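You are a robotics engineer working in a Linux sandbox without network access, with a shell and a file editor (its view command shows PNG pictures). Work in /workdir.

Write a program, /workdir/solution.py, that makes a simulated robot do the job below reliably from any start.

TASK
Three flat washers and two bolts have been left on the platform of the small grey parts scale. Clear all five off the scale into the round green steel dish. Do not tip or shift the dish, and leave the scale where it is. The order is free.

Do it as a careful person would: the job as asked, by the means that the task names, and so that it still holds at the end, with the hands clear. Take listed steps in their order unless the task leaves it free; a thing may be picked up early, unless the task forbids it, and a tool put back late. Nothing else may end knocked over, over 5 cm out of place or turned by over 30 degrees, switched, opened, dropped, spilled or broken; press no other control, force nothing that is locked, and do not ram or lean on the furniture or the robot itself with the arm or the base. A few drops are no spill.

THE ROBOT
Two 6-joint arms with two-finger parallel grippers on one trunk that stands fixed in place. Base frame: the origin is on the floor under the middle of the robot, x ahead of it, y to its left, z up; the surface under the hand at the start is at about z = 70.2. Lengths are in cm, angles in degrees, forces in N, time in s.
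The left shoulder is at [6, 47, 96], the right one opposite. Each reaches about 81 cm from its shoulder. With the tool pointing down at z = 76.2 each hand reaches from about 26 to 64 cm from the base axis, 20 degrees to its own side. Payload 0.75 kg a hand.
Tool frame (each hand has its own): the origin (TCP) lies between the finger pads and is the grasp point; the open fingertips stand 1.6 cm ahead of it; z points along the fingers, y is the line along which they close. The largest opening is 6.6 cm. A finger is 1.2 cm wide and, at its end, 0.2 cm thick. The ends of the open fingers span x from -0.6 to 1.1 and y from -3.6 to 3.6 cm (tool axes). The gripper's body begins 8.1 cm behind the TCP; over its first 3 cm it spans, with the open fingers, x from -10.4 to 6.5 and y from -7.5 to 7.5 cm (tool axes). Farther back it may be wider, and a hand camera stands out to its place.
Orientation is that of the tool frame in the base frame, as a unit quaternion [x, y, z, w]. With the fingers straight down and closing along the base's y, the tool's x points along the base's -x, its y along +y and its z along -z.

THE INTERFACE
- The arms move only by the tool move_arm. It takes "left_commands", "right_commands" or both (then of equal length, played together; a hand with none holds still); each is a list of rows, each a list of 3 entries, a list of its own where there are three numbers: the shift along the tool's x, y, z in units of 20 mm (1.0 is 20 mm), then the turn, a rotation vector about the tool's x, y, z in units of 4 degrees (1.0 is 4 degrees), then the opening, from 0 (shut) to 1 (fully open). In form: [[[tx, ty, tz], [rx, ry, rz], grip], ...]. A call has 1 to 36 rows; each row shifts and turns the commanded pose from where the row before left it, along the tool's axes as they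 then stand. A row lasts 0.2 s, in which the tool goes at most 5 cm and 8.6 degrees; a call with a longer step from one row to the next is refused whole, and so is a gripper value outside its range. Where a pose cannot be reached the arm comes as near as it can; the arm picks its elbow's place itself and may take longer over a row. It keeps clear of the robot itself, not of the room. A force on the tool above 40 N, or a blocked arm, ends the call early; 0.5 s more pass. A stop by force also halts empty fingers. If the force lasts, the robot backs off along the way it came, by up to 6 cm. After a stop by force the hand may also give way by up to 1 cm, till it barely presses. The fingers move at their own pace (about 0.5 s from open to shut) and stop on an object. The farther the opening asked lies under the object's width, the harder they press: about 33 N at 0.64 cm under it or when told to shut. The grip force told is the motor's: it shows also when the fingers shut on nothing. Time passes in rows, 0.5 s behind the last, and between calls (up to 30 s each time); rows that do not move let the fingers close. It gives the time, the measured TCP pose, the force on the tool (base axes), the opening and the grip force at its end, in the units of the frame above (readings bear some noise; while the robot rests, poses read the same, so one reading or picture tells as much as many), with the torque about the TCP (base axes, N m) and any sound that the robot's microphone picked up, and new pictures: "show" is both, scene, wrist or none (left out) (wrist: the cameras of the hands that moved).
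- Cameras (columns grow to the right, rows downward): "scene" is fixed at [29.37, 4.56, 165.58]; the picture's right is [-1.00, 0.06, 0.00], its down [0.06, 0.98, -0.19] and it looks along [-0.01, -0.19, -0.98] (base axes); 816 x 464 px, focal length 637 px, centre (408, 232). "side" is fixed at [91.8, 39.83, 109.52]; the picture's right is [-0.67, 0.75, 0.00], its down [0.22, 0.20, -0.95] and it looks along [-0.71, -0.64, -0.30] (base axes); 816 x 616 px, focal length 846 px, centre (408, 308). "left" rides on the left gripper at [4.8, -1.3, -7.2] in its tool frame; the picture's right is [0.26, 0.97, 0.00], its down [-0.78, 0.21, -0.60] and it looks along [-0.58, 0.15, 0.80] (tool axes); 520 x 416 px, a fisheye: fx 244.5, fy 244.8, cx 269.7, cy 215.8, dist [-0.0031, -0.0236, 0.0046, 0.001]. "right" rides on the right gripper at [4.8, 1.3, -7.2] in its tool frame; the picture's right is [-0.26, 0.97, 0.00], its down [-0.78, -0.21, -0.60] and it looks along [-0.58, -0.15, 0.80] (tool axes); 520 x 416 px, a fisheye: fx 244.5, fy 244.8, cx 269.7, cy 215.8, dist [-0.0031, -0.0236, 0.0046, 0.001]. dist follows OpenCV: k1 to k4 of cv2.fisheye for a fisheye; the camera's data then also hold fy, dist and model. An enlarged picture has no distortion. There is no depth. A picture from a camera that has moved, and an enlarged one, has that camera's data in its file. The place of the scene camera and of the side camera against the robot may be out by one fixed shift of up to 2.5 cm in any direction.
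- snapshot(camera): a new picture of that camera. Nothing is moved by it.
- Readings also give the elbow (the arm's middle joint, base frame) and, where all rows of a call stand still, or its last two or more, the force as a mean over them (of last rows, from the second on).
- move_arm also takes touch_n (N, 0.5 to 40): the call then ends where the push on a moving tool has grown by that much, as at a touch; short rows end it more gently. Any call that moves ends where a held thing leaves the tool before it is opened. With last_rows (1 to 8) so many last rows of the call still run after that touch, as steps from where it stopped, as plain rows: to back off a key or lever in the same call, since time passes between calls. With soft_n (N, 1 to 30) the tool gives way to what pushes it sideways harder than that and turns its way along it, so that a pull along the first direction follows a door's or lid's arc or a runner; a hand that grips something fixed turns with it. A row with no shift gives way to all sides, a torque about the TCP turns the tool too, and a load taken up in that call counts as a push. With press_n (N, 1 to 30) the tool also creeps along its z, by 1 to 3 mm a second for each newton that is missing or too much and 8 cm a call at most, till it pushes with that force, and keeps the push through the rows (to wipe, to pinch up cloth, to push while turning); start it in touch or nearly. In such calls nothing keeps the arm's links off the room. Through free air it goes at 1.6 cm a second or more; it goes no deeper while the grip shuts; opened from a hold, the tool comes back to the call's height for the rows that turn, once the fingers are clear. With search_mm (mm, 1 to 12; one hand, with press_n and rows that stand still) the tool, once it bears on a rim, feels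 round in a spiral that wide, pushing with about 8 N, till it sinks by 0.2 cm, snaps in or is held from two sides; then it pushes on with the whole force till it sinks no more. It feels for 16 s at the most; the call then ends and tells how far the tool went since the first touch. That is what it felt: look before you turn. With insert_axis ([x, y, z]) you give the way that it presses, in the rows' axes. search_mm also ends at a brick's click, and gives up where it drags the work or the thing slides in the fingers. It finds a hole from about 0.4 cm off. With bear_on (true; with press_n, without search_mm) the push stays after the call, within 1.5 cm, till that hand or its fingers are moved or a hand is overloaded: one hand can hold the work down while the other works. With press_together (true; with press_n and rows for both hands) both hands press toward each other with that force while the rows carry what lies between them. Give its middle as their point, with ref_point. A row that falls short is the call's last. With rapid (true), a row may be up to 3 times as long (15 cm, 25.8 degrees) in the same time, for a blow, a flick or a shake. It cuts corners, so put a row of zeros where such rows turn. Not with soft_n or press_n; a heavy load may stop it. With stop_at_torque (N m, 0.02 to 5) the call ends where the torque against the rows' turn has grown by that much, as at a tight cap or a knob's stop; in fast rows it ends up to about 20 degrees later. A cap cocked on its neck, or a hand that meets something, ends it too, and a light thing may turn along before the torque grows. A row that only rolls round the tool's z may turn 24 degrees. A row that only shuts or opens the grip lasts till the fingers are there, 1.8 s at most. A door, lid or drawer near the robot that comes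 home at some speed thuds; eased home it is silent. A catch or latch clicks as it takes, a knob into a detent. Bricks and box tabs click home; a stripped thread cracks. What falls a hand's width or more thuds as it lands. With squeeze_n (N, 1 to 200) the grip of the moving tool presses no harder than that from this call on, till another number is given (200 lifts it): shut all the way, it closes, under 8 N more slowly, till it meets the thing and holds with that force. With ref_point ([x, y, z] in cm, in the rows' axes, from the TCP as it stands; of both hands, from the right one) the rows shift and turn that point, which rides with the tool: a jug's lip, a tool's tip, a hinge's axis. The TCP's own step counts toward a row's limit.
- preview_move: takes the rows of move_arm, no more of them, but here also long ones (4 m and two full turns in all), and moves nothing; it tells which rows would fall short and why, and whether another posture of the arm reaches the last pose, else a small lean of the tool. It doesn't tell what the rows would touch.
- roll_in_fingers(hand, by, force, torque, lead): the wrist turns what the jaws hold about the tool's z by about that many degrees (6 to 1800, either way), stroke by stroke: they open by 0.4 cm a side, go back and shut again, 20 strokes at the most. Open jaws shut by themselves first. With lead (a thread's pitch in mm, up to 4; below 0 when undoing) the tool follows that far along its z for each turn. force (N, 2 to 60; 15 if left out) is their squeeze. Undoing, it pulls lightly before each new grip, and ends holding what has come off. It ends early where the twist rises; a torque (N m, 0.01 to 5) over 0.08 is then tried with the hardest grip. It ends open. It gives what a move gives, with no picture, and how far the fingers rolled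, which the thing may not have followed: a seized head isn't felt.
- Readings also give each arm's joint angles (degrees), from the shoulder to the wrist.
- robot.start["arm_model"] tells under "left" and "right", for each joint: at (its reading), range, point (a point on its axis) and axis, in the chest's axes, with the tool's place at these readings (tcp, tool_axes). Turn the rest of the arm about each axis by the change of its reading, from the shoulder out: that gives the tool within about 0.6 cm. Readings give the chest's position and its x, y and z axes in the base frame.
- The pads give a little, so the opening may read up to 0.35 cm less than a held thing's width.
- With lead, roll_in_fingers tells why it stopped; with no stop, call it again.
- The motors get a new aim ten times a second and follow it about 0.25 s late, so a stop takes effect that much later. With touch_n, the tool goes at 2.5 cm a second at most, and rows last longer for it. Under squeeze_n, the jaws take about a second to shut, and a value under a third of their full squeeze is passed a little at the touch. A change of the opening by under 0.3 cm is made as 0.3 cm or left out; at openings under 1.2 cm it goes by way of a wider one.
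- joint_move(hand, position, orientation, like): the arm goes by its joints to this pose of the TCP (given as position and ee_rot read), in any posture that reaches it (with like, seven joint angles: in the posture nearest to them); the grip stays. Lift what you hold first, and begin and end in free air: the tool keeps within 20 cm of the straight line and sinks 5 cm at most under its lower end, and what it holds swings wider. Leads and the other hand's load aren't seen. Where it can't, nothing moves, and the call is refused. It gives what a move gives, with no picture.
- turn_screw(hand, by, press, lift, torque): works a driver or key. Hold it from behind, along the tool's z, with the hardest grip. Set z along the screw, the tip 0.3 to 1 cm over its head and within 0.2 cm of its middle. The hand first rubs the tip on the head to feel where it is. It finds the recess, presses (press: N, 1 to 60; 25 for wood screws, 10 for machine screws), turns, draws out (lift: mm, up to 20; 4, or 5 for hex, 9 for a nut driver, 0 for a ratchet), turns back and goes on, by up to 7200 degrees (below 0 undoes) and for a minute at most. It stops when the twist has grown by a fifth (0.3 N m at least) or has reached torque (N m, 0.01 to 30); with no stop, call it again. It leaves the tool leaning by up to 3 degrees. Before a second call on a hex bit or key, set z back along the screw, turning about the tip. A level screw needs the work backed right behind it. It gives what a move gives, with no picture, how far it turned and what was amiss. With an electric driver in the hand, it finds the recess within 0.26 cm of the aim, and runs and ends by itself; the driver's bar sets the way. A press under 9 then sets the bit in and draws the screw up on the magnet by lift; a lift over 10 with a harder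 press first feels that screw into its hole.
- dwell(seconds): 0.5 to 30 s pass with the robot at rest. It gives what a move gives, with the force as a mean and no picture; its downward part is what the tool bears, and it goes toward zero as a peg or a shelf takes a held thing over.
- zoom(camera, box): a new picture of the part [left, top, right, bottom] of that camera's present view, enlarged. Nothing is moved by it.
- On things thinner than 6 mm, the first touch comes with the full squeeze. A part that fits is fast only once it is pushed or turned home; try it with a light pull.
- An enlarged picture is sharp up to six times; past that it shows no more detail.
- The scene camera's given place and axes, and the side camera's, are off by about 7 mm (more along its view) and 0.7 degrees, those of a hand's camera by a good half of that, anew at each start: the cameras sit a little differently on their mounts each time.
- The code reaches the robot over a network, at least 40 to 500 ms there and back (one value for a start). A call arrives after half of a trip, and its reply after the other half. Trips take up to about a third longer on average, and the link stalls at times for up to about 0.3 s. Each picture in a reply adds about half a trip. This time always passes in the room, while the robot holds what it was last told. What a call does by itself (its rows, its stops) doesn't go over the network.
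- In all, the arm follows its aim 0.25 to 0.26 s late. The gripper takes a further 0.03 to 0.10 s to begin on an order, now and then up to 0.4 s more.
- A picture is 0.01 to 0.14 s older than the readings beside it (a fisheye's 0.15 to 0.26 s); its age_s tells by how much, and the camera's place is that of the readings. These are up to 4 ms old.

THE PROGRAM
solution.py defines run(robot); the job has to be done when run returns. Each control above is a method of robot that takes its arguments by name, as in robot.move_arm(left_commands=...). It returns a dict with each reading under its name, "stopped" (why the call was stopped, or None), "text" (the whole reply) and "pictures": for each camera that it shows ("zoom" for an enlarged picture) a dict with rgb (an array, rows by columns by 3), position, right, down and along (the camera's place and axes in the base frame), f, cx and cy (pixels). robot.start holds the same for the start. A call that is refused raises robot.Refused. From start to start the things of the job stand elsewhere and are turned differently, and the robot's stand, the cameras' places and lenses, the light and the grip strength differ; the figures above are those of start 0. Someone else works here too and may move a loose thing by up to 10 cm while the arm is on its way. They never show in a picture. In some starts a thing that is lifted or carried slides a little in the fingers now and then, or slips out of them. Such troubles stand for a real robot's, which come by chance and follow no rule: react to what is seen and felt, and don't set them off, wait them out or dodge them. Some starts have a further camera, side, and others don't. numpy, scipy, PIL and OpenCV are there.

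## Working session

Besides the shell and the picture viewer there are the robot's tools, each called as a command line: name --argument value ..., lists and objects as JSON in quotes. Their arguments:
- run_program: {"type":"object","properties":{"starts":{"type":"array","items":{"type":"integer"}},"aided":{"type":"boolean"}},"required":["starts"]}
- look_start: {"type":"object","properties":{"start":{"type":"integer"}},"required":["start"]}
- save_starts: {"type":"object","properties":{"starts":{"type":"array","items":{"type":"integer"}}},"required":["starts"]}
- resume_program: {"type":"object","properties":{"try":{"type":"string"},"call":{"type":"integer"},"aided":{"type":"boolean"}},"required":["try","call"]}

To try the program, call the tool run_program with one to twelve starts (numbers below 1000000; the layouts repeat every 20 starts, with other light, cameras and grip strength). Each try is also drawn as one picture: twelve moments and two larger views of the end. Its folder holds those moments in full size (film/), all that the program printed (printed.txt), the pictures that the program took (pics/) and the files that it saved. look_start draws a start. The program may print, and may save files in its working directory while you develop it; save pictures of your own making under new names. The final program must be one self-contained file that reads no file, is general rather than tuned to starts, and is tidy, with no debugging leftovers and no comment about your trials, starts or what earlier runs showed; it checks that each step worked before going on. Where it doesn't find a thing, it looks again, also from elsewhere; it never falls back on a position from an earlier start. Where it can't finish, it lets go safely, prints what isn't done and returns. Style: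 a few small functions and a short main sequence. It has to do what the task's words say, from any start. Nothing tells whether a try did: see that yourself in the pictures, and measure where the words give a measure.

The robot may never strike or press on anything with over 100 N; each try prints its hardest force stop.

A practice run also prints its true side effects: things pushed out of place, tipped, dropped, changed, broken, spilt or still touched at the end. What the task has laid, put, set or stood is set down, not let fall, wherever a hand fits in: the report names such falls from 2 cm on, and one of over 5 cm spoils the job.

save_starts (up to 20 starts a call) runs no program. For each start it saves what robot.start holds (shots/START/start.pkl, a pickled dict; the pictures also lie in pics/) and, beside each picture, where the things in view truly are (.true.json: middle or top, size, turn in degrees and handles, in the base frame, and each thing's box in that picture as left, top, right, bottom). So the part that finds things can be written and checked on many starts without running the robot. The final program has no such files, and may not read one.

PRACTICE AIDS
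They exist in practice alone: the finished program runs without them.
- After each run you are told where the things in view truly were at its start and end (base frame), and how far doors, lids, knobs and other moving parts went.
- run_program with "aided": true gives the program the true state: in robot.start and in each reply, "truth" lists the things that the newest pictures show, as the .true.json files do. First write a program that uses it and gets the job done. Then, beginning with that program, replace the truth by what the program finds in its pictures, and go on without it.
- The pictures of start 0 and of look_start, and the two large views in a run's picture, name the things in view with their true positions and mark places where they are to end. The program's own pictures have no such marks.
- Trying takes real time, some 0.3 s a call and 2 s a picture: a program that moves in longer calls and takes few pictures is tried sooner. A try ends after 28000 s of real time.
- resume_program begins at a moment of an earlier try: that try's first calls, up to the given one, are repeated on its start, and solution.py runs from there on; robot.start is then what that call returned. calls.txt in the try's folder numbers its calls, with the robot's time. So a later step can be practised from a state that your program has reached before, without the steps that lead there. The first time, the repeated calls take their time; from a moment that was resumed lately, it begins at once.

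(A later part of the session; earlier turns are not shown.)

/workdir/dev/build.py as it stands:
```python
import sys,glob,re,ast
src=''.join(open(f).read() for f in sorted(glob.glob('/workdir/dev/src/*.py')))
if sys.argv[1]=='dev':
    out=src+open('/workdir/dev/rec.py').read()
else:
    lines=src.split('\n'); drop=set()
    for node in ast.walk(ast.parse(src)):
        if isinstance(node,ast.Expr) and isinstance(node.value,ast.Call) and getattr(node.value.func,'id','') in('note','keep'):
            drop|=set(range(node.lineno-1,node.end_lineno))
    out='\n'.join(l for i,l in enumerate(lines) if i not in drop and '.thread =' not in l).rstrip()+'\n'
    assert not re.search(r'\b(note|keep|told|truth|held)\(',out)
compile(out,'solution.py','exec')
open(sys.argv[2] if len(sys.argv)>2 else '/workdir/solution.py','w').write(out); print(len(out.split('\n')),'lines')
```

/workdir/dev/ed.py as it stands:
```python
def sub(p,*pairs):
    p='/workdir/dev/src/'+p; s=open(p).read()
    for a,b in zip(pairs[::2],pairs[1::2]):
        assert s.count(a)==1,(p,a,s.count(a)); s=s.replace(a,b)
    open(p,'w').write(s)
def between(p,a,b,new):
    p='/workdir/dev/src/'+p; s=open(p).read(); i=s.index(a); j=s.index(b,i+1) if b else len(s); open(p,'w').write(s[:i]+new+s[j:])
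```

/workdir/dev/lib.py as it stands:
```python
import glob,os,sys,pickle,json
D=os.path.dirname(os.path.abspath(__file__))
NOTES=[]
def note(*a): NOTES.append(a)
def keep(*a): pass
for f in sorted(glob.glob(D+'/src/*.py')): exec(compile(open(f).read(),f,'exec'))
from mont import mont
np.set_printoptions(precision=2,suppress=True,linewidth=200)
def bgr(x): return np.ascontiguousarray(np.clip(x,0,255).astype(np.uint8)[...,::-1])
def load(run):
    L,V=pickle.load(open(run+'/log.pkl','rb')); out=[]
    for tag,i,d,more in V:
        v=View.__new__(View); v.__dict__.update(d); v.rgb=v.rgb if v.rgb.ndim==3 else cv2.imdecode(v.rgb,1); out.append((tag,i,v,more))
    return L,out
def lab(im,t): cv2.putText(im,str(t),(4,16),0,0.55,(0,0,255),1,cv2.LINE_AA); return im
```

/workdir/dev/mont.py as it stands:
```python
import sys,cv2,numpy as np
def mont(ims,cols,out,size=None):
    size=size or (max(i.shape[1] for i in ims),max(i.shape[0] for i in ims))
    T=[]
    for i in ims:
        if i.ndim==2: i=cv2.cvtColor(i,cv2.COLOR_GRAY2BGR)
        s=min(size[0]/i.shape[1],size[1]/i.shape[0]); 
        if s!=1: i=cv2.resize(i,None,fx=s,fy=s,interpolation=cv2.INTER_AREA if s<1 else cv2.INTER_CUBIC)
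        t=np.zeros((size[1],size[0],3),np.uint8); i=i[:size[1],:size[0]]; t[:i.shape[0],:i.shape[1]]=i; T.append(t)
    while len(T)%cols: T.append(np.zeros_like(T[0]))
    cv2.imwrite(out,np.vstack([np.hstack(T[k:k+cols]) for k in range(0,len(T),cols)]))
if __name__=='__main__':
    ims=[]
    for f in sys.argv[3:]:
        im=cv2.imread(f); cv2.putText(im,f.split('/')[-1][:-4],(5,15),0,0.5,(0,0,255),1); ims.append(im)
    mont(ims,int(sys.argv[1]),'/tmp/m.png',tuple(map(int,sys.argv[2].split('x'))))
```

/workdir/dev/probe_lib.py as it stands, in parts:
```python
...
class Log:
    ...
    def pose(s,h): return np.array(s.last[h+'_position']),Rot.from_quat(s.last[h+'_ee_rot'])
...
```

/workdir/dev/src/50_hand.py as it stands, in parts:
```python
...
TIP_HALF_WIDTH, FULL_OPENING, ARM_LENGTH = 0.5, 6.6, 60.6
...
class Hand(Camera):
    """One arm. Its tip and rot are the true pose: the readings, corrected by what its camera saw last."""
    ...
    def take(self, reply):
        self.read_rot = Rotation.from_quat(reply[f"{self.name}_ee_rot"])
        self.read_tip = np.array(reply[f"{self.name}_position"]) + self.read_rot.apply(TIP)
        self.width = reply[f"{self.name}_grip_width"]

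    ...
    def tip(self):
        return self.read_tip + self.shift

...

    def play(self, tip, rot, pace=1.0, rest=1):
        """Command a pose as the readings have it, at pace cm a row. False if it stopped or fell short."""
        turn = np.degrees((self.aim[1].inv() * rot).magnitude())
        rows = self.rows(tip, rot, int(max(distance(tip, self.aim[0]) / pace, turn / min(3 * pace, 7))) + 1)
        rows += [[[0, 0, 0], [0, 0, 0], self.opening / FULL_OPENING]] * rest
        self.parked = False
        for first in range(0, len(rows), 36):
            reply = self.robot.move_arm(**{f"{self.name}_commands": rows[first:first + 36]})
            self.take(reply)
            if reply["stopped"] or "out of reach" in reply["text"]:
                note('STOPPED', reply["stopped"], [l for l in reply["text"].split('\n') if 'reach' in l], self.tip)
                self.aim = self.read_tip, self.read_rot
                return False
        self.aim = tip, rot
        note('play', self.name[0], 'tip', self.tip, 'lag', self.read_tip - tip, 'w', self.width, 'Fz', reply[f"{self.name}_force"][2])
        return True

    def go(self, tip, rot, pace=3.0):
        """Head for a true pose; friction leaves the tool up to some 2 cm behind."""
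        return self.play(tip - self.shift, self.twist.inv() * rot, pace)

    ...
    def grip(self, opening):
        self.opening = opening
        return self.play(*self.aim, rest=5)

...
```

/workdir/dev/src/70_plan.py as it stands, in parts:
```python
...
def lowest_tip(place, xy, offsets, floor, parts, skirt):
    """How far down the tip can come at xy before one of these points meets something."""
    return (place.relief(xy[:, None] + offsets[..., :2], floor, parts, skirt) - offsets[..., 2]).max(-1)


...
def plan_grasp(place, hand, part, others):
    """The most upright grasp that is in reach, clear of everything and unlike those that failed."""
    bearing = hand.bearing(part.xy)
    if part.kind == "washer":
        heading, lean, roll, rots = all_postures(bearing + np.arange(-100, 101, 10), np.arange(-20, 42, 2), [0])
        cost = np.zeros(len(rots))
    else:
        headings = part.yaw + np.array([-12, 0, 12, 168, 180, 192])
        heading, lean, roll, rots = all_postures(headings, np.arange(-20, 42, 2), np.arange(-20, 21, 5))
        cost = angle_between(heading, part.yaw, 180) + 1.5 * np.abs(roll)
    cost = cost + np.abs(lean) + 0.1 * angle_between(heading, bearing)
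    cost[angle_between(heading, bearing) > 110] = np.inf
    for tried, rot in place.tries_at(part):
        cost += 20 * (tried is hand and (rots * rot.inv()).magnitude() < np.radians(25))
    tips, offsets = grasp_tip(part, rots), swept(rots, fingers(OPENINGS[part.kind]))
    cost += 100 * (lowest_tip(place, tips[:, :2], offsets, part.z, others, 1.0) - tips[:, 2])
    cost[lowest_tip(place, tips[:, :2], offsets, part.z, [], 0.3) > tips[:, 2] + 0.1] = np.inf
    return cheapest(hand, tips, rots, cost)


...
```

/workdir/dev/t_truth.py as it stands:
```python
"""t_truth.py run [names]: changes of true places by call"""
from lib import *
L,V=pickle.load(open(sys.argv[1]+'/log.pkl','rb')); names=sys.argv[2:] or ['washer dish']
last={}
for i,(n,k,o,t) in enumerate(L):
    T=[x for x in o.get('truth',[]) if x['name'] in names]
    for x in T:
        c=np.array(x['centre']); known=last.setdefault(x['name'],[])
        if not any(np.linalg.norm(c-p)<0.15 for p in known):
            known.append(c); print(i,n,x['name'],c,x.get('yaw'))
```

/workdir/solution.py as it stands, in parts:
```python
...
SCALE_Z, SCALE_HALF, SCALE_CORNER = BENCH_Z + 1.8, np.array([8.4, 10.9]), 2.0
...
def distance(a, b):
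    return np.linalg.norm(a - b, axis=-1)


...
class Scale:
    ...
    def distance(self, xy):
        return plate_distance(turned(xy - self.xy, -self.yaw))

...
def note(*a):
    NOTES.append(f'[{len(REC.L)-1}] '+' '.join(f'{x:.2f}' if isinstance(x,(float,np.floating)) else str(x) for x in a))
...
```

run_program --starts '[7,19,5,6,8,9,10,11]' --aided true

```text
start 7: the program ran to its end; ended at 336 s after 232 calls; force stops 0; side effects: none; picture: runs/010_start7/film.png
truly, at the start (base frame, cm): bolt middle [43.3, -14.4, 72.9], turned 3.0 degrees; washer dish middle [22.6, -13.1, 72.0], turned 110.0 degrees; bolt middle [43.7, -22.4, 72.9], turned 3.0 degrees; washer middle [36.2, -13.8, 72.1], turned -87.0 degrees; washer middle [36.5, -18.8, 72.1], turned -87.0 degrees; washer middle [36.8, -23.8, 72.1], turned -87.0 degrees; parts scale middle [41.6, -20.5, 71.1], turned 3.0 degrees; crimper anvil middle [46.8, 59.4, 81.9], slid to -0.0 (shut 0.0, open 1.1); fuel bottle cap middle [55.0, -40.0, 88.6], turned -90.0 degrees; rubber mallet middle [34.4, 55.3, 73.2], turned -126.0 degrees; left tool box latch middle [51.0, 61.8, 76.4], turned to 0.0 degrees (shut 0.0, open 60.0); crimper jaws middle [43.3, 58.9, 72.8], turned to -0.0 degrees (shut 0.0, open 6.0); corner bead crimper middle [44.5, 73.4, 74.6], turned -82.0 degrees; fuel bottle middle [55.0, -40.0, 79.7], turned -90.0 degrees; tool box lid middle [64.3, 48.1, 79.9], turned to -0.0 degrees (shut 0.0, open 100.0); parts scale tare button middle [47.5, -28.8, 72.1], slid to -0.0 (shut 0.0, open 0.2)
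truly, at the end (base frame, cm): bolt middle [23.9, -14.5, 71.5], turned -3.0 degrees; washer dish middle [22.6, -13.1, 72.0], turned 110.0 degrees; bolt middle [23.0, -10.5, 71.4], turned 11.0 degrees; washer middle [25.5, -12.3, 70.9], turned -127.0 degrees; washer middle [22.9, -12.7, 71.0], turned -97.0 degrees; washer middle [23.8, -12.8, 70.7], turned -112.0 degrees; parts scale middle [41.7, -20.5, 71.1], turned 3.0 degrees; fuel bottle cap middle [55.0, -40.0, 88.6], turned -90.0 degrees; crimper anvil middle [46.8, 59.4, 81.9], slid to -0.0 (shut 0.0, open 1.1); rubber mallet middle [34.4, 55.3, 73.2], turned -126.0 degrees; fuel bottle middle [55.0, -40.0, 79.7], turned -90.0 degrees; crimper jaws middle [43.3, 58.9, 72.8], turned to -0.0 degrees (shut 0.0, open 6.0); right tool box latch middle [51.8, 33.8, 76.4], turned to 0.0 degrees (shut 0.0, open 60.0); left tool box latch middle [51.0, 61.8, 76.4], turned to 0.0 degrees (shut 0.0, open 60.0); parts scale tare button middle [47.6, -28.7, 72.1], slid to -0.0 (shut 0.0, open 0.2); funnel middle [57.0, -54.0, 75.2], turned -90.0 degrees
truly, parts that move: crimper anvil slides from 0 (shut) to 11 (open) mm: -0 at the start, -0 to -0 on the way, -0 at the end; left tool box latch turns from 0 (shut) to 60 (open) degrees: 0 at the start, 0 to 0 on the way, 0 at the end; crimper jaws turns from 0 (shut) to 6 (open) degrees: -0 at the start, -0 to -0 on the way, -0 at the end; tool box lid turns from 0 (shut) to 100 (open) degrees: -0 at the start, -0 to -0 on the way, -0 at the end; parts scale tare button slides from 0 (shut) to 2 (open) mm: -0 at the start, -0 to -0 on the way, -0 at the end; right tool box latch turns from 0 (shut) to 60 (open) degrees: 0 at the start, 0 to 0 on the way, 0 at the end

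start 19: the program ran to its end; ended at 396 s after 282 calls; force stops 0; side effects: none; picture: runs/010_start19/film.png
truly, at the start (base frame, cm): bolt middle [50.5, -3.3, 72.9], turned -72.0 degrees; washer dish middle [22.6, -0.7, 72.0], turned 178.0 degrees; bolt middle [42.9, -5.7, 72.9], turned -72.0 degrees; washer middle [49.4, 3.7, 72.1], turned -162.0 degrees; washer middle [44.6, 2.2, 72.1], turned -162.0 degrees; washer middle [39.8, 0.7, 72.1], turned -162.0 degrees; parts scale middle [44.2, -3.2, 71.1], turned -72.0 degrees; fuel bottle cap middle [55.0, -30.0, 88.6], turned -90.0 degrees; parts scale tare button middle [37.7, -11.0, 72.1], slid to -0.0 (shut 0.0, open 0.2); fuel bottle middle [55.0, -30.0, 79.7], turned -90.0 degrees; spark plugs carton middle [51.5, 27.5, 72.9], turned -99.0 degrees; right tool box latch middle [51.8, 43.8, 76.4], turned to 0.0 degrees (shut 0.0, open 60.0); funnel middle [57.0, -44.0, 75.2], turned -90.0 degrees
truly, at the end (base frame, cm): bolt middle [22.5, 0.3, 71.4], turned -154.0 degrees; washer dish middle [22.6, -0.7, 72.0], turned 178.0 degrees; bolt middle [24.1, -1.6, 71.9], turned -141.0 degrees; washer middle [22.4, -1.2, 70.7], turned -124.0 degrees; washer middle [23.7, -2.0, 70.9], turned 156.0 degrees; washer middle [23.3, -1.5, 71.2], turned -100.0 degrees; parts scale middle [44.2, -3.2, 71.1], turned -72.0 degrees; fuel bottle cap middle [55.0, -30.0, 88.6], turned -90.0 degrees; right tool box latch middle [51.8, 43.8, 76.4], turned to 0.0 degrees (shut 0.0, open 60.0); crimper anvil middle [46.8, 69.4, 81.9], slid to -0.0 (shut 0.0, open 1.1); hose clips carton middle [51.5, -60.5, 73.7], turned -76.0 degrees; fuel bottle middle [55.0, -30.0, 79.7], turned -90.0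 degrees; rubber mallet middle [34.4, 65.3, 73.2], turned -126.0 degrees; funnel middle [57.0, -44.0, 75.2], turned -90.0 degrees; crimper jaws middle [43.3, 68.9, 72.8], turned to -0.0 degrees (shut 0.0, open 6.0); spark plugs carton middle [51.5, 27.5, 72.9], turned -99.0 degrees
truly, parts that move: parts scale tare button slides from 0 (shut) to 2 (open) mm: -0 at the start, -0 to -0 on the way, -0 at the end; right tool box latch turns from 0 (shut) to 60 (open) degrees: 0 at the start, 0 to 0 on the way, 0 at the end; crimper anvil slides from 0 (shut) to 11 (open) mm: -0 at the start, -0 to -0 on the way, -0 at the end; crimper jaws turns from 0 (shut) to 6 (open) degrees: -0 at the start, -0 to -0 on the way, -0 at the end; left tool box latch turns from 0 (shut) to 60 (open) degrees: 0 at the start, 0 to 0 on the way, 0 at the end; tool box lid turns from 0 (shut) to 100 (open) degrees: -0 at the start, -0 to -0 on the way, -0 at the end

start 5: the program ran to its end; ended at 337 s after 247 calls; force stops 0; side effects: none; picture: runs/010_start5/film.png
truly, at the start (base frame, cm): bolt middle [48.4, 5.2, 72.9], turned 30.0 degrees; washer dish middle [25.2, 3.1, 72.0], turned 158.0 degrees; bolt middle [52.3, -1.8, 72.9], turned 30.0 degrees; washer middle [41.8, 2.6, 72.1], turned -60.0 degrees; washer middle [44.3, -1.8, 72.1], turned -60.0 degrees; washer middle [46.8, -6.1, 72.1], turned -60.0 degrees; parts scale middle [49.6, -1.0, 71.1], turned 30.0 degrees; spark plugs carton middle [56.5, 22.5, 72.9], turned -99.0 degrees; parts scale tare button middle [58.6, -5.7, 72.1], slid to -0.0 (shut 0.0, open 0.2); fuel bottle cap middle [60.0, -35.0, 88.6], turned -90.0 degrees; fuel bottle middle [60.0, -35.0, 79.7], turned -90.0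 degrees
truly, at the end (base frame, cm): bolt middle [24.7, 5.4, 71.4], turned 4.0 degrees; washer dish middle [25.2, 3.1, 72.0], turned 158.0 degrees; bolt middle [26.7, 2.7, 71.7], turned 24.0 degrees; washer middle [26.2, 3.1, 70.7], turned -47.0 degrees; washer middle [24.3, 1.7, 70.7], turned -83.0 degrees; washer middle [26.4, 3.6, 71.0], turned -67.0 degrees; parts scale middle [49.6, -1.0, 71.1], turned 30.0 degrees; fuel bottle cap middle [60.0, -35.0, 88.6], turned -90.0 degrees; fuel bottle middle [60.0, -35.0, 79.7], turned -90.0 degrees; hose clips carton middle [56.5, -65.5, 73.7], turned -76.0 degrees; funnel middle [62.0, -49.0, 75.2], turned -90.0 degrees; tool box lid middle [69.3, 53.0, 79.9], turned to -0.0 degrees (shut 0.0, open 100.0); spark plugs carton middle [56.5, 22.5, 72.9], turned -99.0 degrees
truly, parts that move: parts scale tare button slides from 0 (shut) to 2 (open) mm: -0 at the start, -0 to -0 on the way, -0 at the end; crimper anvil slides from 0 (shut) to 11 (open) mm: -0 at the start, -0 to -0 on the way, -0 at the end; crimper jaws turns from 0 (shut) to 6 (open) degrees: -0 at the start, -0 to -0 on the way, -0 at the end; left tool box latch turns from 0 (shut) to 60 (open) degrees: 0 at the start, 0 to 0 on the way, 0 at the end; tool box lid turns from 0 (shut) to 100 (open) degrees: -0 at the start, -0 to -0 on the way, -0 at the end; right tool box latch turns from 0 (shut) to 60 (open) degrees: 0 at the start, 0 to 0 on the way, 0 at the end

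start 6: the program ran to its end; ended at 280 s after 235 calls; force stops 0; side effects: none; picture: runs/010_start6/film.png
truly, at the start (base frame, cm): bolt middle [47.0, -6.0, 72.9], turned 14.0 degrees; washer dish middle [26.5, -11.0, 72.0], turned -99.0 degrees; bolt middle [49.0, -13.7, 72.9], turned 14.0 degrees; washer middle [40.0, -6.8, 72.1], turned -75.0 degrees; washer middle [41.3, -11.6, 72.1], turned -75.0 degrees; washer middle [42.5, -16.5, 72.1], turned -75.0 degrees; parts scale middle [46.6, -12.3, 71.1], turned 14.0 degrees; fuel bottle cap middle [60.0, -35.0, 88.6], turned -90.0 degrees; fuel bottle middle [60.0, -35.0, 79.7], turned -90.0 degrees; funnel middle [62.0, -49.0, 75.2], turned -90.0 degrees; parts scale tare button middle [54.1, -19.2, 72.1], slid to -0.0 (shut 0.0, open 0.2); hose clips carton middle [56.5, -65.5, 73.7], turned -76.0 degrees
truly, at the end (base frame, cm): bolt middle [27.6, -10.5, 71.8], turned 14.0 degrees; washer dish middle [26.5, -11.0, 72.0], turned -99.0 degrees; bolt middle [27.0, -13.4, 71.6], turned 43.0 degrees; washer middle [27.1, -10.2, 71.0], turned -81.0 degrees; washer middle [25.4, -11.0, 70.7], turned -120.0 degrees; washer middle [27.9, -10.9, 70.7], turned -69.0 degrees; parts scale middle [46.6, -12.3, 71.1], turned 14.0 degrees; fuel bottle cap middle [60.0, -35.0, 88.6], turned -90.0 degrees; rubber mallet middle [39.4, 60.3, 73.2], turned -126.0 degrees; right tool box latch middle [56.8, 38.8, 76.4], turned to 0.0 degrees (shut 0.0, open 60.0); crimper jaws middle [48.3, 63.9, 72.8], turned to -0.0 degrees (shut 0.0, open 6.0); fuel bottle middle [60.0, -35.0, 79.7], turned -90.0 degrees; funnel middle [62.0, -49.0, 75.2], turned -90.0 degrees; hose clips carton middle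 [56.5, -65.5, 73.7], turned -76.0 degrees; corner bead crimper middle [49.5, 78.4, 74.6], turned -82.0 degrees; tool box lid middle [69.3, 53.1, 79.9], turned to -0.0 degrees (shut 0.0, open 100.0)
truly, parts that move: parts scale tare button slides from 0 (shut) to 2 (open) mm: -0 at the start, -0 to -0 on the way, -0 at the end; right tool box latch turns from 0 (shut) to 60 (open) degrees: 0 at the start, 0 to 0 on the way, 0 at the end; crimper jaws turns from 0 (shut) to 6 (open) degrees: -0 at the start, -0 to -0 on the way, -0 at the end; tool box lid turns from 0 (shut) to 100 (open) degrees: -0 at the start, -0 to -0 on the way, -0 at the end; crimper anvil slides from 0 (shut) to 11 (open) mm: -0 at the start, -0 to -0 on the way, -0 at the end

start 8: the program ran to its end; ended at 335 s after 261 calls; force stops 0; side effects: none; picture: runs/010_start8/film.png
truly, at the start (base frame, cm): bolt middle [52.4, -4.5, 72.9], turned 61.0 degrees; washer dish middle [24.6, 7.2, 72.0], turned -99.0 degrees; bolt middle [59.4, -8.3, 72.9], turned 61.0 degrees; washer middle [48.2, -10.1, 72.1], turned -29.0 degrees; washer middle [52.5, -12.5, 72.1], turned -29.0 degrees; washer middle [56.9, -14.9, 72.1], turned -29.0 degrees; parts scale middle [56.7, -9.1, 71.1], turned 61.0 degrees; fuel bottle cap middle [60.0, -35.0, 88.6], turned -90.0 degrees; fuel bottle middle [60.0, -35.0, 79.7], turned -90.0 degrees; funnel middle [62.0, -49.0, 75.2], turned -90.0 degrees; spark plugs carton middle [56.5, 22.5, 72.9], turned -99.0 degrees; parts scale tare button middle [66.9, -8.5, 72.1], slid to -0.0 (shut 0.0, open 0.2)
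truly, at the end (base frame, cm): bolt middle [26.1, 6.9, 71.6], turned 118.0 degrees; washer dish middle [24.6, 7.2, 72.0], turned -99.0 degrees; bolt middle [23.9, 7.8, 71.7], turned 105.0 degrees; washer middle [24.9, 5.7, 71.0], turned -46.0 degrees; washer middle [25.2, 5.9, 70.7], turned -40.0 degrees; washer middle [26.7, 8.3, 70.7], turned -36.0 degrees; parts scale middle [56.7, -9.1, 71.1], turned 61.0 degrees; crimper anvil middle [51.9, 64.4, 81.9], slid to -0.0 (shut 0.0, open 1.1); fuel bottle cap middle [60.0, -35.0, 88.6], turned -90.0 degrees; rubber mallet middle [39.4, 60.3, 73.2], turned -126.0 degrees; right tool box latch middle [56.8, 38.8, 76.4], turned to 0.0 degrees (shut 0.0, open 60.0); crimper jaws middle [48.3, 63.9, 72.8], turned to -0.0 degrees (shut 0.0, open 6.0); fuel bottle middle [60.0, -35.0, 79.7], turned -90.0 degrees; left tool box latch middle [56.0, 66.7, 76.4], turned to 0.0 degrees (shut 0.0, open 60.0); hose clips carton middle [56.5, -65.5, 73.7], turned -76.0 degrees; funnel middle [62.0, -49.0, 75.2], turned -90.0 degrees
truly, parts that move: parts scale tare button slides from 0 (shut) to 2 (open) mm: -0 at the start, -0 to -0 on the way, -0 at the end; crimper anvil slides from 0 (shut) to 11 (open) mm: -0 at the start, -0 to -0 on the way, -0 at the end; right tool box latch turns from 0 (shut) to 60 (open) degrees: 0 at the start, 0 to 0 on the way, 0 at the end; crimper jaws turns from 0 (shut) to 6 (open) degrees: -0 at the start, -0 to -0 on the way, -0 at the end; left tool box latch turns from 0 (shut) to 60 (open) degrees: 0 at the start, 0 to 0 on the way, 0 at the end; tool box lid turns from 0 (shut) to 100 (open) degrees: -0 at the start, -0 to -0 on the way, -0 at the end

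start 9: the program ran to its end; ended at 325 s after 261 calls; force stops 0; side effects: none; picture: runs/010_start9/film.png
truly, at the start (base frame, cm): bolt middle [55.8, -0.7, 72.9], turned 16.0 degrees; washer dish middle [29.6, -14.0, 72.0], turned -127.0 degrees; bolt middle [58.0, -8.4, 72.9], turned 16.0 degrees; washer middle [48.8, -1.7, 72.1], turned -74.0 degrees; washer middle [50.1, -6.5, 72.1], turned -74.0 degrees; washer middle [51.5, -11.3, 72.1], turned -74.0 degrees; parts scale middle [55.5, -7.0, 71.1], turned 16.0 degrees; spark plugs carton middle [56.5, 22.5, 72.9], turned -99.0 degrees; fuel bottle cap middle [60.0, -35.0, 88.6], turned -90.0 degrees; fuel bottle middle [60.0, -35.0, 79.7], turned -90.0 degrees; right tool box latch middle [56.8, 38.8, 76.4], turned to 0.0 degrees (shut 0.0, open 60.0); parts scale tare button middle [63.2, -13.8, 72.1], slid to -0.0 (shut 0.0, open 0.2)
truly, at the end (base frame, cm): bolt middle [30.7, -16.4, 71.3], turned 15.0 degrees; washer dish middle [29.6, -14.0, 72.0], turned -127.0 degrees; bolt middle [28.6, -12.7, 71.5], turned 50.0 degrees; washer middle [31.0, -13.1, 70.7], turned -81.0 degrees; washer middle [29.3, -14.5, 70.9], turned -63.0 degrees; washer middle [29.1, -14.6, 71.1], turned -61.0 degrees; parts scale middle [55.5, -7.0, 71.1], turned 16.0 degrees; fuel bottle cap middle [60.0, -35.0, 88.6], turned -90.0 degrees; crimper anvil middle [51.9, 64.4, 81.9], slid to -0.0 (shut 0.0, open 1.1); rubber mallet middle [39.4, 60.3, 73.2], turned -126.0 degrees; right tool box latch middle [56.8, 38.8, 76.4], turned to 0.0 degrees (shut 0.0, open 60.0); crimper jaws middle [48.3, 63.9, 72.8], turned to -0.0 degrees (shut 0.0, open 6.0); fuel bottle middle [60.0, -35.0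, 79.7], turned -90.0 degrees; left tool box latch middle [56.0, 66.7, 76.4], turned to 0.0 degrees (shut 0.0, open 60.0); funnel middle [62.0, -49.0, 75.2], turned -90.0 degrees; hose clips carton middle [56.5, -65.5, 73.7], turned -76.0 degrees
truly, parts that move: right tool box latch turns from 0 (shut) to 60 (open) degrees: 0 at the start, 0 to 0 on the way, 0 at the end; parts scale tare button slides from 0 (shut) to 2 (open) mm: -0 at the start, -0 to -0 on the way, -0 at the end; crimper anvil slides from 0 (shut) to 11 (open) mm: -0 at the start, -0 to -0 on the way, -0 at the end; crimper jaws turns from 0 (shut) to 6 (open) degrees: -0 at the start, -0 to -0 on the way, -0 at the end; left tool box latch turns from 0 (shut) to 60 (open) degrees: 0 at the start, 0 to 0 on the way, 0 at the end; tool box lid turns from 0 (shut) to 100 (open) degrees: -0 at the start, -0 to -0 on the way, -0 at the end

start 10: the program ran to its end; ended at 389 s after 307 calls; force stops 1, the hardest at 40 N; side effects: none; picture: runs/010_start10/film.png
truly, at the start (base frame, cm): bolt middle [51.4, 5.7, 72.9], turned 19.0 degrees; washer dish middle [24.5, -6.7, 72.0], turned -23.0 degrees; bolt middle [53.9, -1.9, 72.9], turned 19.0 degrees; washer middle [44.4, 4.4, 72.1], turned -71.0 degrees; washer middle [46.0, -0.3, 72.1], turned -71.0 degrees; washer middle [47.6, -5.1, 72.1], turned -71.0 degrees; parts scale middle [51.4, -0.6, 71.1], turned 19.0 degrees; fuel bottle cap middle [60.0, -35.0, 88.6], turned -90.0 degrees; spark plugs carton middle [56.5, 22.5, 72.9], turned -99.0 degrees; right tool box latch middle [56.8, 38.8, 76.4], turned to 0.0 degrees (shut 0.0, open 60.0); fuel bottle middle [60.0, -35.0, 79.7], turned -90.0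 degrees; parts scale tare button middle [59.4, -7.0, 72.1], slid to -0.0 (shut 0.0, open 0.2)
truly, at the end (base frame, cm): bolt middle [23.3, -5.4, 71.5], turned 79.0 degrees; washer dish middle [24.5, -6.7, 72.0], turned -23.0 degrees; bolt middle [26.0, -6.1, 71.5], turned 91.0 degrees; washer middle [22.9, -7.8, 70.7], turned 13.0 degrees; washer middle [24.0, -5.8, 70.9], turned -47.0 degrees; washer middle [25.4, -6.6, 70.7], turned -96.0 degrees; parts scale middle [51.4, -0.6, 71.1], turned 19.0 degrees; fuel bottle cap middle [60.0, -35.0, 88.6], turned -90.0 degrees; crimper anvil middle [51.9, 64.4, 81.9], slid to -0.0 (shut 0.0, open 1.1); right tool box latch middle [56.8, 38.8, 76.4], turned to 0.0 degrees (shut 0.0, open 60.0); rubber mallet middle [39.4, 60.3, 73.2], turned -126.0 degrees; crimper jaws middle [48.3, 63.9, 72.8], turned to -0.0 degrees (shut 0.0, open 6.0); fuel bottle middle [60.0, -35.0, 79.7], turned -90.0 degrees; hose clips carton middle [56.5, -65.5, 73.7], turned -76.0 degrees; left tool box latch middle [56.0, 66.7, 76.4], turned to 0.0 degrees (shut 0.0, open 60.0); funnel middle [62.0, -49.0, 75.2], turned -90.0 degrees
truly, parts that move: right tool box latch turns from 0 (shut) to 60 (open) degrees: 0 at the start, 0 to 0 on the way, 0 at the end; parts scale tare button slides from 0 (shut) to 2 (open) mm: -0 at the start, -0 to -0 on the way, -0 at the end; crimper anvil slides from 0 (shut) to 11 (open) mm: -0 at the start, -0 to -0 on the way, -0 at the end; crimper jaws turns from 0 (shut) to 6 (open) degrees: -0 at the start, -0 to -0 on the way, -0 at the end; left tool box latch turns from 0 (shut) to 60 (open) degrees: 0 at the start, 0 to 0 on the way, 0 at the end; tool box lid turns from 0 (shut) to 100 (open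) degrees: -0 at the start, -0 to -0 on the way, -0 at the end

start 11: the program ran to its end; ended at 321 s after 240 calls; force stops 0; side effects: none; picture: runs/010_start11/film.png
truly, at the start (base frame, cm): bolt middle [49.1, -7.7, 72.9], turned 19.0 degrees; washer dish middle [25.8, -11.3, 72.0], turned 73.0 degrees; bolt middle [51.8, -15.2, 72.9], turned 19.0 degrees; washer middle [42.1, -9.1, 72.1], turned -71.0 degrees; washer middle [43.8, -13.8, 72.1], turned -71.0 degrees; washer middle [45.5, -18.5, 72.1], turned -71.0 degrees; parts scale middle [49.2, -14.0, 71.1], turned 19.0 degrees; fuel bottle cap middle [60.0, -40.0, 88.6], turned -90.0 degrees; fuel bottle middle [60.0, -40.0, 79.7], turned -90.0 degrees; parts scale tare button middle [57.3, -20.3, 72.1], slid to -0.0 (shut 0.0, open 0.2); funnel middle [62.0, -54.0, 75.2], turned -90.0 degrees; spark plugs carton middle [56.5, 17.5, 72.9], turned -99.0 degrees; hose clips carton middle [56.5, -70.5, 73.7], turned -76.0 degrees
truly, at the end (base frame, cm): bolt middle [25.5, -14.1, 71.3], turned 1.0 degrees; washer dish middle [25.8, -11.3, 72.0], turned 73.0 degrees; bolt middle [27.5, -10.4, 71.7], turned 34.0 degrees; washer middle [26.8, -10.8, 71.0], turned -98.0 degrees; washer middle [27.2, -10.4, 70.7], turned -64.0 degrees; washer middle [24.2, -12.1, 70.7], turned -74.0 degrees; parts scale middle [49.2, -13.9, 71.1], turned 19.0 degrees; crimper anvil middle [51.9, 59.4, 81.9], slid to -0.0 (shut 0.0, open 1.1); fuel bottle cap middle [60.0, -40.0, 88.6], turned -90.0 degrees; rubber mallet middle [39.4, 55.3, 73.2], turned -126.0 degrees; crimper jaws middle [48.3, 58.9, 72.8], turned to -0.0 degrees (shut 0.0, open 6.0); fuel bottle middle [60.0,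 -40.0, 79.7], turned -90.0 degrees; left tool box latch middle [56.0, 61.7, 76.4], turned to 0.0 degrees (shut 0.0, open 60.0); right tool box latch middle [56.8, 33.8, 76.4], turned to 0.0 degrees (shut 0.0, open 60.0); corner bead crimper middle [49.5, 73.4, 74.6], turned -82.0 degrees; funnel middle [62.0, -54.0, 75.2], turned -90.0 degrees
truly, parts that move: parts scale tare button slides from 0 (shut) to 2 (open) mm: -0 at the start, -0 to -0 on the way, -0 at the end; crimper anvil slides from 0 (shut) to 11 (open) mm: -0 at the start, -0 to -0 on the way, -0 at the end; crimper jaws turns from 0 (shut) to 6 (open) degrees: -0 at the start, -0 to -0 on the way, -0 at the end; left tool box latch turns from 0 (shut) to 60 (open) degrees: 0 at the start, 0 to 0 on the way, 0 at the end; right tool box latch turns from 0 (shut) to 60 (open) degrees: 0 at the start, 0 to 0 on the way, 0 at the end; tool box lid turns from 0 (shut) to 100 (open) degrees: -0 at the start, -0 to -0 on the way, -0 at the end
```

```bash
cd /workdir/dev; python3 summ.py ../runs/010_start{7,19,5,6,8,9,10,11} | sed -E 's/ t\[[^]]*\]//g; s/ R\[[^]]*\]//g'
```

```text
## ../runs/010_start7 
[9] w[35.49 -24.84] s0.83 r[37 0 0.]c0.00 S[-0.17 0.06 -0.] r[5 -8 0.]c13.98 D1 low 74.9 w 2.29
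[53] w[35.27 -19.85] s0.81 r[43 0 0.]c0.00 S[-0.15 0.03 0.] r[20 -16 0.]c24.49 D2 low 74.6 w 2.26
[96] w[35.05 -14.92] s0.77 r[48 0 0.]c0.00 S[-0.18 0.08 -0.] r[5 -8 0.]c26.12 D3 low 74.8 w 2.25
[140] b[42.79 -23.65]4 s0.85 r[4 0 0.]c2.85 S[0.26 -0.16 -0.01] r[5 -8 8.]c16.43 D31 low 74.8 w 0.85
[184] b[42.49 -15.41]4 s0.86 r[4 0 0.]c3.68 S[0.26 -0.14 -0.02] r[5 -16 -8.]c21.42 D32 low 74.9 w 0.85
[232] real time 296.49 cpu 49.96
## ../runs/010_start19 
[9] w[49.72 3.48] s0.92 l[-45 12 0.]c12.00 S[0.25 0.15 -0.04] l[-45 12 0.]c12.00 S[0.21 0.01 -0.06] l[-11 -16 0.]c16.16 D1 low 74.5 w 2.30
[70] w[44.91 2.] s0.91 w 
[91] w[47.26 -2.9] s0.89 r[47 8 0.]c8.00 S[-0.1 -0.16 0.01] (few) r[-5 -8 0.]c14.04 D2 low 74.5 w 2.28
[139] w[40.15 0.5] s0.84 l[-54 0 0.]c0.00 S[0.22 -0.09 -0.02] (few) l[4 -8 0.]c21.39 D3 low 74.8 w 2.24
[186] b[43.12 -6.3]288 s0.75 r[108 0 0.]c6.05 S[0.1 0.01 -0.02] r[40 -8 8.]c20.92 D31 low 74.7 w 2.41>0.85
[231] b[50.69 -3.91]288 s0.74 r[108 0 -15.]c28.92 S[0.2 0.13 -0.04] (few) r[25 -8 16.]c34.02 D32 low 74.6 w 0.87
[282] real time 341.47 cpu 59.11
## ../runs/010_start5 
 F[9]b0.45 w 
[9] w[41.31 3.63] s0.83 l[-51 0 0.]c0.00 S[0.11 -0.01 -0.01] l[-37 0 0.]c0.72 D1 low 74.5 w 2.26
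[55] w[43.78 -0.72] s0.71 r[51 6 0.]c6.00 S[0.12 0.01 -0.02] r[25 -8 0.]c10.57 D2 low 74.8 w 2.25
[103] w[46.29 -4.97] s0.62 r[46 2 0.]c2.00 S[0.01 0.08 -0.01] r[40 0 0.]c11.19 D3 low 74.7 w 2.23
[151] b[52.25 -0.42]32 s0.91 r[32 22 0.]c23.34 S[0.05 0.06 -0.04] r[25 16 8.]c19.76 D31 low 74.8 w 0.85
[197] b[48.15 6.5]32 s0.86 l[32 0 -5.]c15.06 S[0.01 0.06 -0.02] l[8 0 8.]c17.76 D32 low 74.7 w 0.85
[247] real time 293.68 cpu 51.16
## ../runs/010_start6 
[9] w[42.1 -17.05] s0.85 r[40 0 0.]c0.00 S[-0.1 0.05 -0.01] r[45 0 0.]c-0.41 D1 low 74.8 w 2.28
[53] w[40.94 -12.16] s0.83 r[45 0 0.]c0.00 S[-0.1 0.04 -0.01] r[0 0 0.]c3.87 D2 low 74.9 w 2.29
[99] w[39.71 -7.33] s0.82 r[50 0 0.]c0.00 S[0.25 0.1 -0.01] r[45 0 0.]c9.42 D3 low 74.6 w 2.26
[143] b[47.11 -6.68]16 s0.70 r[16 2 0.]c4.85 S[0.09 -0.11 -0.02] r[15 0 0.]c7.83 D31 low 74.8 w 0.84
[188] b[49.01 -14.46]16 s0.70 r[12 0 0.]c2.52 S[0.2 -0.01 -0.01] r[45 8 0.]c16.52 D32 low 74.5 w 0.84
[235] real time 265.34 cpu 50.53
## ../runs/010_start8 
[9] w[52.86 -11.53] s0.60 r[37 0 0.]c0.00 S[-0.29 -0.05 -0.02] r[26 0 0.]c0.87 D1 low 74.7 w 2.26
[58] w[48.56 -9.08] s0.59 r[42 0 0.]c0.00 S[-0.13 -0.04 -0.] r[26 0 0.]c11.52 D2 low 74.5 w 2.23
[106] w[57.17 -13.93] s0.61 r[33 6 0.]c6.00 S[-0.27 -0.21 0.02] r[26 8 0.]c13.26 D3 low 74.8 w 2.28
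[157] b[52.8 -3.08]64 s0.81 r[60 16 -0.]c17.69 S[0. 0.16 -0.02] r[86 8 8.]c19.50 D31 low 74.5 w 0.84
[206] b[59.67 -6.97]64 s0.76 r[60 28 0.]c30.36 S[0.21 -0.05 -0.13] (few) r[101 24 16.]c28.21 D32 low 74.5 w 0.84
[261] real time 294.52 cpu 49.60
## ../runs/010_start9 
[9] w[48.66 -1.71] s0.86 r[47 14 0.]c14.00 S[0.25 0.06 -0.08] r[47 14 0.]c14.00 S[0.1 -0.1 -0.03] r[39 8 0.]c6.24 D1 low 74.7 w 2.27
[69] w[50.02 -6.51] s0.86 r[43 6 0.]c6.00 S[-0.17 0.06 0.02] r[39 0 0.]c3.77 D2 low 74.8 w 2.24
[117] w[51.41 -11.31] s0.83 r[38 0 0.]c0.00 S[-0.12 0.21 -0.01] r[54 8 0.]c8.06 D3 low 74.9 w 2.24
[164] b[56.17 -0.66]16 s0.83 (few) r[28 40 -10.]c106.21 S[0.17 -0.05 -0.14] r[24 32 -8.]c32.29 D31 low 75.0 w 0.84
[212] b[53.77 -4.06]24 s0.80 r[20 20 0.]c22.20 S[0.03 -0.08 -0.02] r[54 16 0.]c16.66 D32 low 74.9 w 0.84
[261] real time 306.16 cpu 52.89
## ../runs/010_start10 
[9] w[47.03 -3.19] s0.79 r[47 4 0.]c4.00 S[0.3 0.06 -0.03] r[22 0 0.]c3.26 D1 low 74.6 w 2.26
[57] w[43.79 6.36] s0.74 F[70]w0.61 w 
[79] w[45.39 1.56] s0.71 l[-49 8 0.]c8.00 S[0.1 0.01 -0.02] l[-26 -8 -8.]c16.95 D2 low 74.8 w 2.24
[127] b[51.1 7.86]20 s0.96 !![142] STOPPED stopped in row 4 (left hand): the force on the tool passed its limit at 40 N (the readings are from after the stop); the commanded pose is now w 
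[149] b[53.61 0.26]20 s0.80 r[20 28 0.]c30.48 S[0.12 -0.22 -0.07] (few) r[97 16 8.]c29.52 D21 low 74.8 w 0.83
[195] w[43.81 6.3] s0.70 l[-77 0 0.]c3.00 S[0.41 -0.07 -0.01] l[-77 0 0.]c3.00 S[0.11 -0.02 -0.01] l[4 -16 0.]c23.42 D31 low 74.7 w 2.27
[255] b[51.13 7.9]20 s0.94 l[-148 0 5.]c30.22 S[-0.15 -0.35 -0.05] (few) l[-116 16 -16.]c27.30 D32 low 74.5 w 0.83
[307] real time 343.30 cpu 66.12
## ../runs/010_start11 
[9] w[43.5 -13.84] s0.78 r[41 0 0.]c0.00 S[-0.29 0.03 -0.01] r[46 0 0.]c-0.47 D1 low 74.8 w 2.26
[54] w[45.22 -18.53] s0.77 r[36 0 0.]c0.00 S[0.11 0.05 0.] r[31 -8 0.]c4.89 D2 low 74.8 w 2.23
[99] w[41.88 -9.1] s0.75 r[77 0 0.]c3.00 S[0.07 0.01 -0.01] r[46 0 0.]c11.77 D3 low 74.5 w 2.28
[144] b[46.74 -10.5]32 s0.85 r[40 40 20.]c102.59 S[0.29 0.07 -0.23] (few) (few) r[32 24 16.]c39.46 F[187]w0.75|b0.48 D31 low 74.8 w 0.82
[193] b[49.34 -7.4]20 s0.92 r[20 2 0.]c4.23 S[0.09 -0.03 -0.02] r[1 0 0.]c10.94 F[230]b0.49 D32 low 74.6 w 0.84
[240] real time 291.60 cpu 51.13
```

```bash
cd /workdir/dev; cut -c1-220 ../runs/010_start10/notes.txt | grep -v -e spot_scale -e preview | awk -F'[][]' '$2>=127 && $2<=145'; python3 - <<'EOF'
from lib import *
L,V=pickle.load(open('../runs/010_start10/log.pkl','rb'))
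for i in (140,142): print(i,len(L[i][1].get('left_commands',[])), [l for l in L[i][2]['text'].split('\n') if not l.startswith(('right','chest'))],'\n')
EOF
python3 t_truth.py ../runs/010_start10 bolt | head -5;  python3 t_truth.py ../runs/010_start9 bolt | head -7; python3 t_truth.py ../runs/010_start11 bolt washer| grep -n -e start -e 'bolt' | head -12
```

```text
[127] seen by scene w[43.8   6.26] s0.71 | b[51.1   7.86]20 s0.96 | b[53.7   0.26]20 s0.82
[127] ==== GRASP b[51.1   7.86]20 s0.96
[129] plan left [51.1   7.86 72.14] [20.  2. -5.] 15.60 near 43.85
[131] plan right [51.1   7.86 72.76] [20. 34. 20.] 67.06 near 41.61
[132] play l tip [47.1  11.54 92.22] lag [0.05 0.17 0.22] w 4.99 Fz -2.60
[133] locate 311 293 [-0.35 -0.33 -0.23  1.29  0.65  0.82]
[133] found itself left [-0.06  3.08 -0.02] [ 3.87  3.35 -4.2 ]
[134] seen by left w[43.75  6.36] s0.88 | b[51.1   7.86]20 s0.99 | b[53.7   0.26]24 s0.93
[136] plan left [51.1   7.86 72.13] [20.  0. -5.] 13.60 near 44.55
[137] play l tip [51.17  7.87 80.44] lag [0.06 0.01 0.31] w 2.50 Fz 0.90
[138] locate 148 135 [-0.25  0.49  0.14 -1.7   0.16 -0.72]
[138] found itself left [-0.31  3.26  0.04] [ 2.19  3.43 -4.97]
[139] seen by left b[51.2   8.06]20 s0.99
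[140] play l tip [51.51  8.19 75.86] lag [0.3  0.13 0.24] w 2.50 Fz 3.50
[141] seen by left b[51.4   7.86]20 s0.89
[142] STOPPED stopped in row 4 (left hand): the force on the tool passed its limit at 40 N (the readings are from after the stop); the commanded pose is now the measured one [] [51.75  7.76 74.66]
[143] play l tip [51.27  8.08 80.75] lag [-0.48  0.32 -2.05] w 2.50 Fz -7.10
[144] play l tip [45.32 13.22 93.15] lag [ 0.12 -0.08 -0.85] w 2.50 Fz 0.00
[145] play l tip [31.07 47.05 99.01] lag [0.07 0.04 0.02] w 6.59 Fz 3.60
140 3 ['t: 166.2', 'left_position: [52.02, 5.29, 77.42]', 'left_ee_rot: [-0.216, 0.973, -0.067, 0.037]', 'left_force: [-22.3, 20.7, 3.5]', 'left_torque: [0.04, 0.19, 0.01]', 'left_grip_width: 2.5', 'left_grasp_force: 0.1', 'left_joint angles: [41.9, 65.2, 0.0, 36.5, 1.1, 69.7, 66.5]', 'left_elbow: [28.12, 27.19, 103.19]', "left joints allow a turn about the tool's z of: [240.0, -100.0]"] 

142 4 ['t: 168.7', 'left_position: [52.25, 4.87, 76.22]', 'left_ee_rot: [-0.215, 0.973, -0.072, 0.041]', 'left_force: [14.3, -13.6, 0.1]', 'left_torque: [0.19, 0.16, 0.0]', 'left_grip_width: 2.5', 'left_grasp_force: 0.0', 'left_joint angles: [42.0, 67.1, 0.0, 35.0, 1.1, 68.5, 66.7]', 'left_elbow: [28.22, 26.9, 102.2]', "left joints allow a turn about the tool's z of: [240.0, -100.0]", 'stops so far: 1, the hardest at 40 N', 'stopped in row 4 (left hand): the force on the tool passed its limit at 40 N (the readings are from after the stop); the commanded pose is now the measured one'] 

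0 start bolt [51.4  5.7 72.9] 19.0
0 start bolt [53.9 -1.9 72.9] 19.0
166 move_arm bolt [54.1 -1.9 72.9] 18.0
169 move_arm bolt [53.5 -2.5 73. ] 18.0
170 move_arm bolt [53.5 -2.5 75.7] 18.0
0 start bolt [55.8 -0.7 72.9] 16.0
0 start bolt [58.  -8.4 72.9] 16.0
128 move_arm bolt [54.2 -4.6 72.9] 18.0
129 zoom bolt [53.6 -3.9 72.9] 20.0
183 move_arm bolt [55.8 -1.  72.9] 26.0
186 move_arm bolt [55.2 -1.5 72.9] 26.0
187 move_arm bolt [55.2 -1.4 75.6] 26.0
1:0 start bolt [49.1 -7.7 72.9] 19.0
2:0 start bolt [ 51.8 -15.2  72.9] 19.0
3:0 start washer [42.1 -9.1 72.1] -71.0
4:0 start washer [ 43.8 -13.8  72.1] -71.0
5:0 start washer [ 45.5 -18.5  72.1] -71.0
18:65 move_arm bolt [ 47.3 -11.2  72.9] 28.0
19:66 zoom bolt [ 46.7 -10.7  72.9] 30.0
32:120 move_arm bolt [49.3 -7.7 72.9] 20.0
44:161 move_arm bolt [49.4 -7.5 72.9] 19.0
45:162 move_arm bolt [ 47.  -10.9  72.9] 40.0
46:165 move_arm bolt [ 46.2 -11.3  73.6] 41.0
47:166 move_arm bolt [ 46.2 -11.3  75.7] 41.0
```

```bash
cd /workdir/dev; cat > t_force.py <<'EOF'
from lib import *
R=[]
for run in sys.argv[1:]:
    L,V=pickle.load(open(run+'/log.pkl','rb'))
    for i,(n,k,o,t) in enumerate(L):
        if n=='move_arm':
            h='left' if 'left_commands' in k else 'right'
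            j=o[h+'_joint angles']; R.append((j[3],j[1],np.linalg.norm(o[h+'_force']),int(run.split('start')[1])))
R=np.array(R)
for lo in range(20,130,5):
    m=(R[:,0]>=lo)&(R[:,0]<lo+5)
    if m.any(): print(lo,'span %.1f'%(60.6*np.cos(np.radians(lo+2.5)/2)),m.sum(),np.percentile(R[m,2],[50,90,100]),'J2max',R[m,1].max(),'start',R[m][R[m,2].argmax(),3])
EOF
python3 t_force.py ../runs/008_* ../runs/009_* ../runs/010_*
```

```text
30 span 58.2 4 [21.43 36.35 38.91] J2max 63.2 start 3.0
35 span 57.4 29 [22.56 31.28 33.2 ] J2max 67.8 start 3.0
40 span 56.5 279 [22.17 31.76 36.43] J2max 67.8 start 0.0
45 span 55.5 254 [19.93 31.44 34.87] J2max 67.2 start 19.0
50 span 54.4 187 [21.22 30.63 35.22] J2max 66.2 start 0.0
55 span 53.1 133 [23.66 30.05 33.06] J2max 59.8 start 0.0
60 span 51.8 170 [21.24 28.37 31.78] J2max 59.1 start 5.0
65 span 50.4 78 [21.84 27.53 31.59] J2max 55.3 start 0.0
70 span 48.9 106 [20.92 25.39 27.08] J2max 56.3 start 0.0
75 span 47.3 106 [19.38 24.57 30.44] J2max 53.4 start 6.0
80 span 45.6 103 [15.37 21.96 24.91] J2max 47.8 start 5.0
85 span 43.8 52 [18.11 21.38 23.5 ] J2max 46.8 start 0.0
90 span 41.9 56 [16.57 19.83 21.07] J2max 41.9 start 11.0
95 span 40.0 85 [14.12 19.04 22.42] J2max 46.6 start 7.0
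100 span 37.9 137 [12.09 18.39 24.25] J2max 44.7 start 7.0
105 span 35.8 78 [10.74 16.87 18.84] J2max 39.7 start 9.0
110 span 33.7 70 [12.25 17.06 30.27] J2max 33.9 start 11.0
115 span 31.4 90 [12.76 14.97 17.94] J2max 37.3 start 11.0
120 span 29.1 91 [10.43 13.46 17.11] J2max 32.9 start 9.0
125 span 26.8 9 [13.3  15.7  17.03] J2max 27.2 start 11.0
```

```bash
cd /workdir/dev; python3 - <<'EOF'
from ed import *
between('50_hand.py','    def play(self','    def go(self','''    def stream(self, tip, rot, pace, rest):
        """Send the rows to a pose. Gives the last reply, and whether all rows ran in full."""
        turn = np.degrees((self.aim[1].inv() * rot).magnitude())
        rows = self.rows(tip, rot, int(max(distance(tip, self.aim[0]) / pace, turn / min(3 * pace, 7))) + 1)
        rows += [[[0, 0, 0], [0, 0, 0], self.opening / FULL_OPENING]] * rest
        for first in range(0, len(rows), 36):
            reply = self.robot.move_arm(**{f"{self.name}_commands": rows[first:first + 36]})
            self.take(reply)
            if reply["stopped"] or "out of reach" in reply["text"]:
                note('STOPPED', reply["stopped"], [l for l in reply["text"].split('\\n') if 'reach' in l], self.tip, self.width)
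                self.aim = self.read_tip, self.read_rot
                return reply, False
        self.aim = tip, rot
        note('play', self.name[0], 'tip', self.tip, 'lag', self.read_tip - tip, 'w', self.width, 'Fz', reply[f"{self.name}_force"][2])
        return reply, True

    def play(self, tip, rot, pace=1.0, rest=1):
        """Command a pose as the readings have it, at pace cm a row. False if it stopped or fell short.

        The friction of a stretched arm can set off a force stop by itself, so a slower second go is allowed.
        """
        self.parked = False
        reply, done = self.stream(tip, rot, pace, rest)
        if not done and "force" in (reply["stopped"] or ""):
            reply, done = self.stream(tip, rot, pace / 2, rest)
        return done

''')
sub('70_plan.py',"cost += 100 * (lowest_tip(place, tips[:, :2], offsets, part.z, others, 1.0) - tips[:, 2])",
"cost += 45 * np.sqrt(np.abs(lowest_tip(place, tips[:, :2], offsets, part.z, others, 1.0) - tips[:, 2]))")
EOF
cat > drop.py <<'EOF'
_go=Hand.go; _deliver=deliver; DROP={'n':0,'on':False}
def deliver(place,hand,part):
    rng=np.random.default_rng(int(abs(place.scale.xy[0])*1000)+DROP['n']); DROP['n']+=1
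    DROP.update(on=DROP['n'] in(2,4) and part.z==SCALE_Z,place=place,gap=rng.uniform(0.5,5))
    _deliver(place,hand,part); DROP['on']=False
def go(self,tip,rot,pace=3.0):
    ok=_go(self,tip,rot,pace)
    if DROP['on'] and self.opening==0 and (DROP['place'].scale.distance(self.tip[:2])>DROP['gap'] or distance(self.tip[:2],DROP['place'].dish)<9.5):
        DROP['on']=False; note('!DROP at',self.tip); self.grip(self.width+1); self.grip(0); return False
    return ok
Hand.go=go
EOF
python3 build.py dev; cat drop.py >> ../solution.py
```

```text
1030 lines
```

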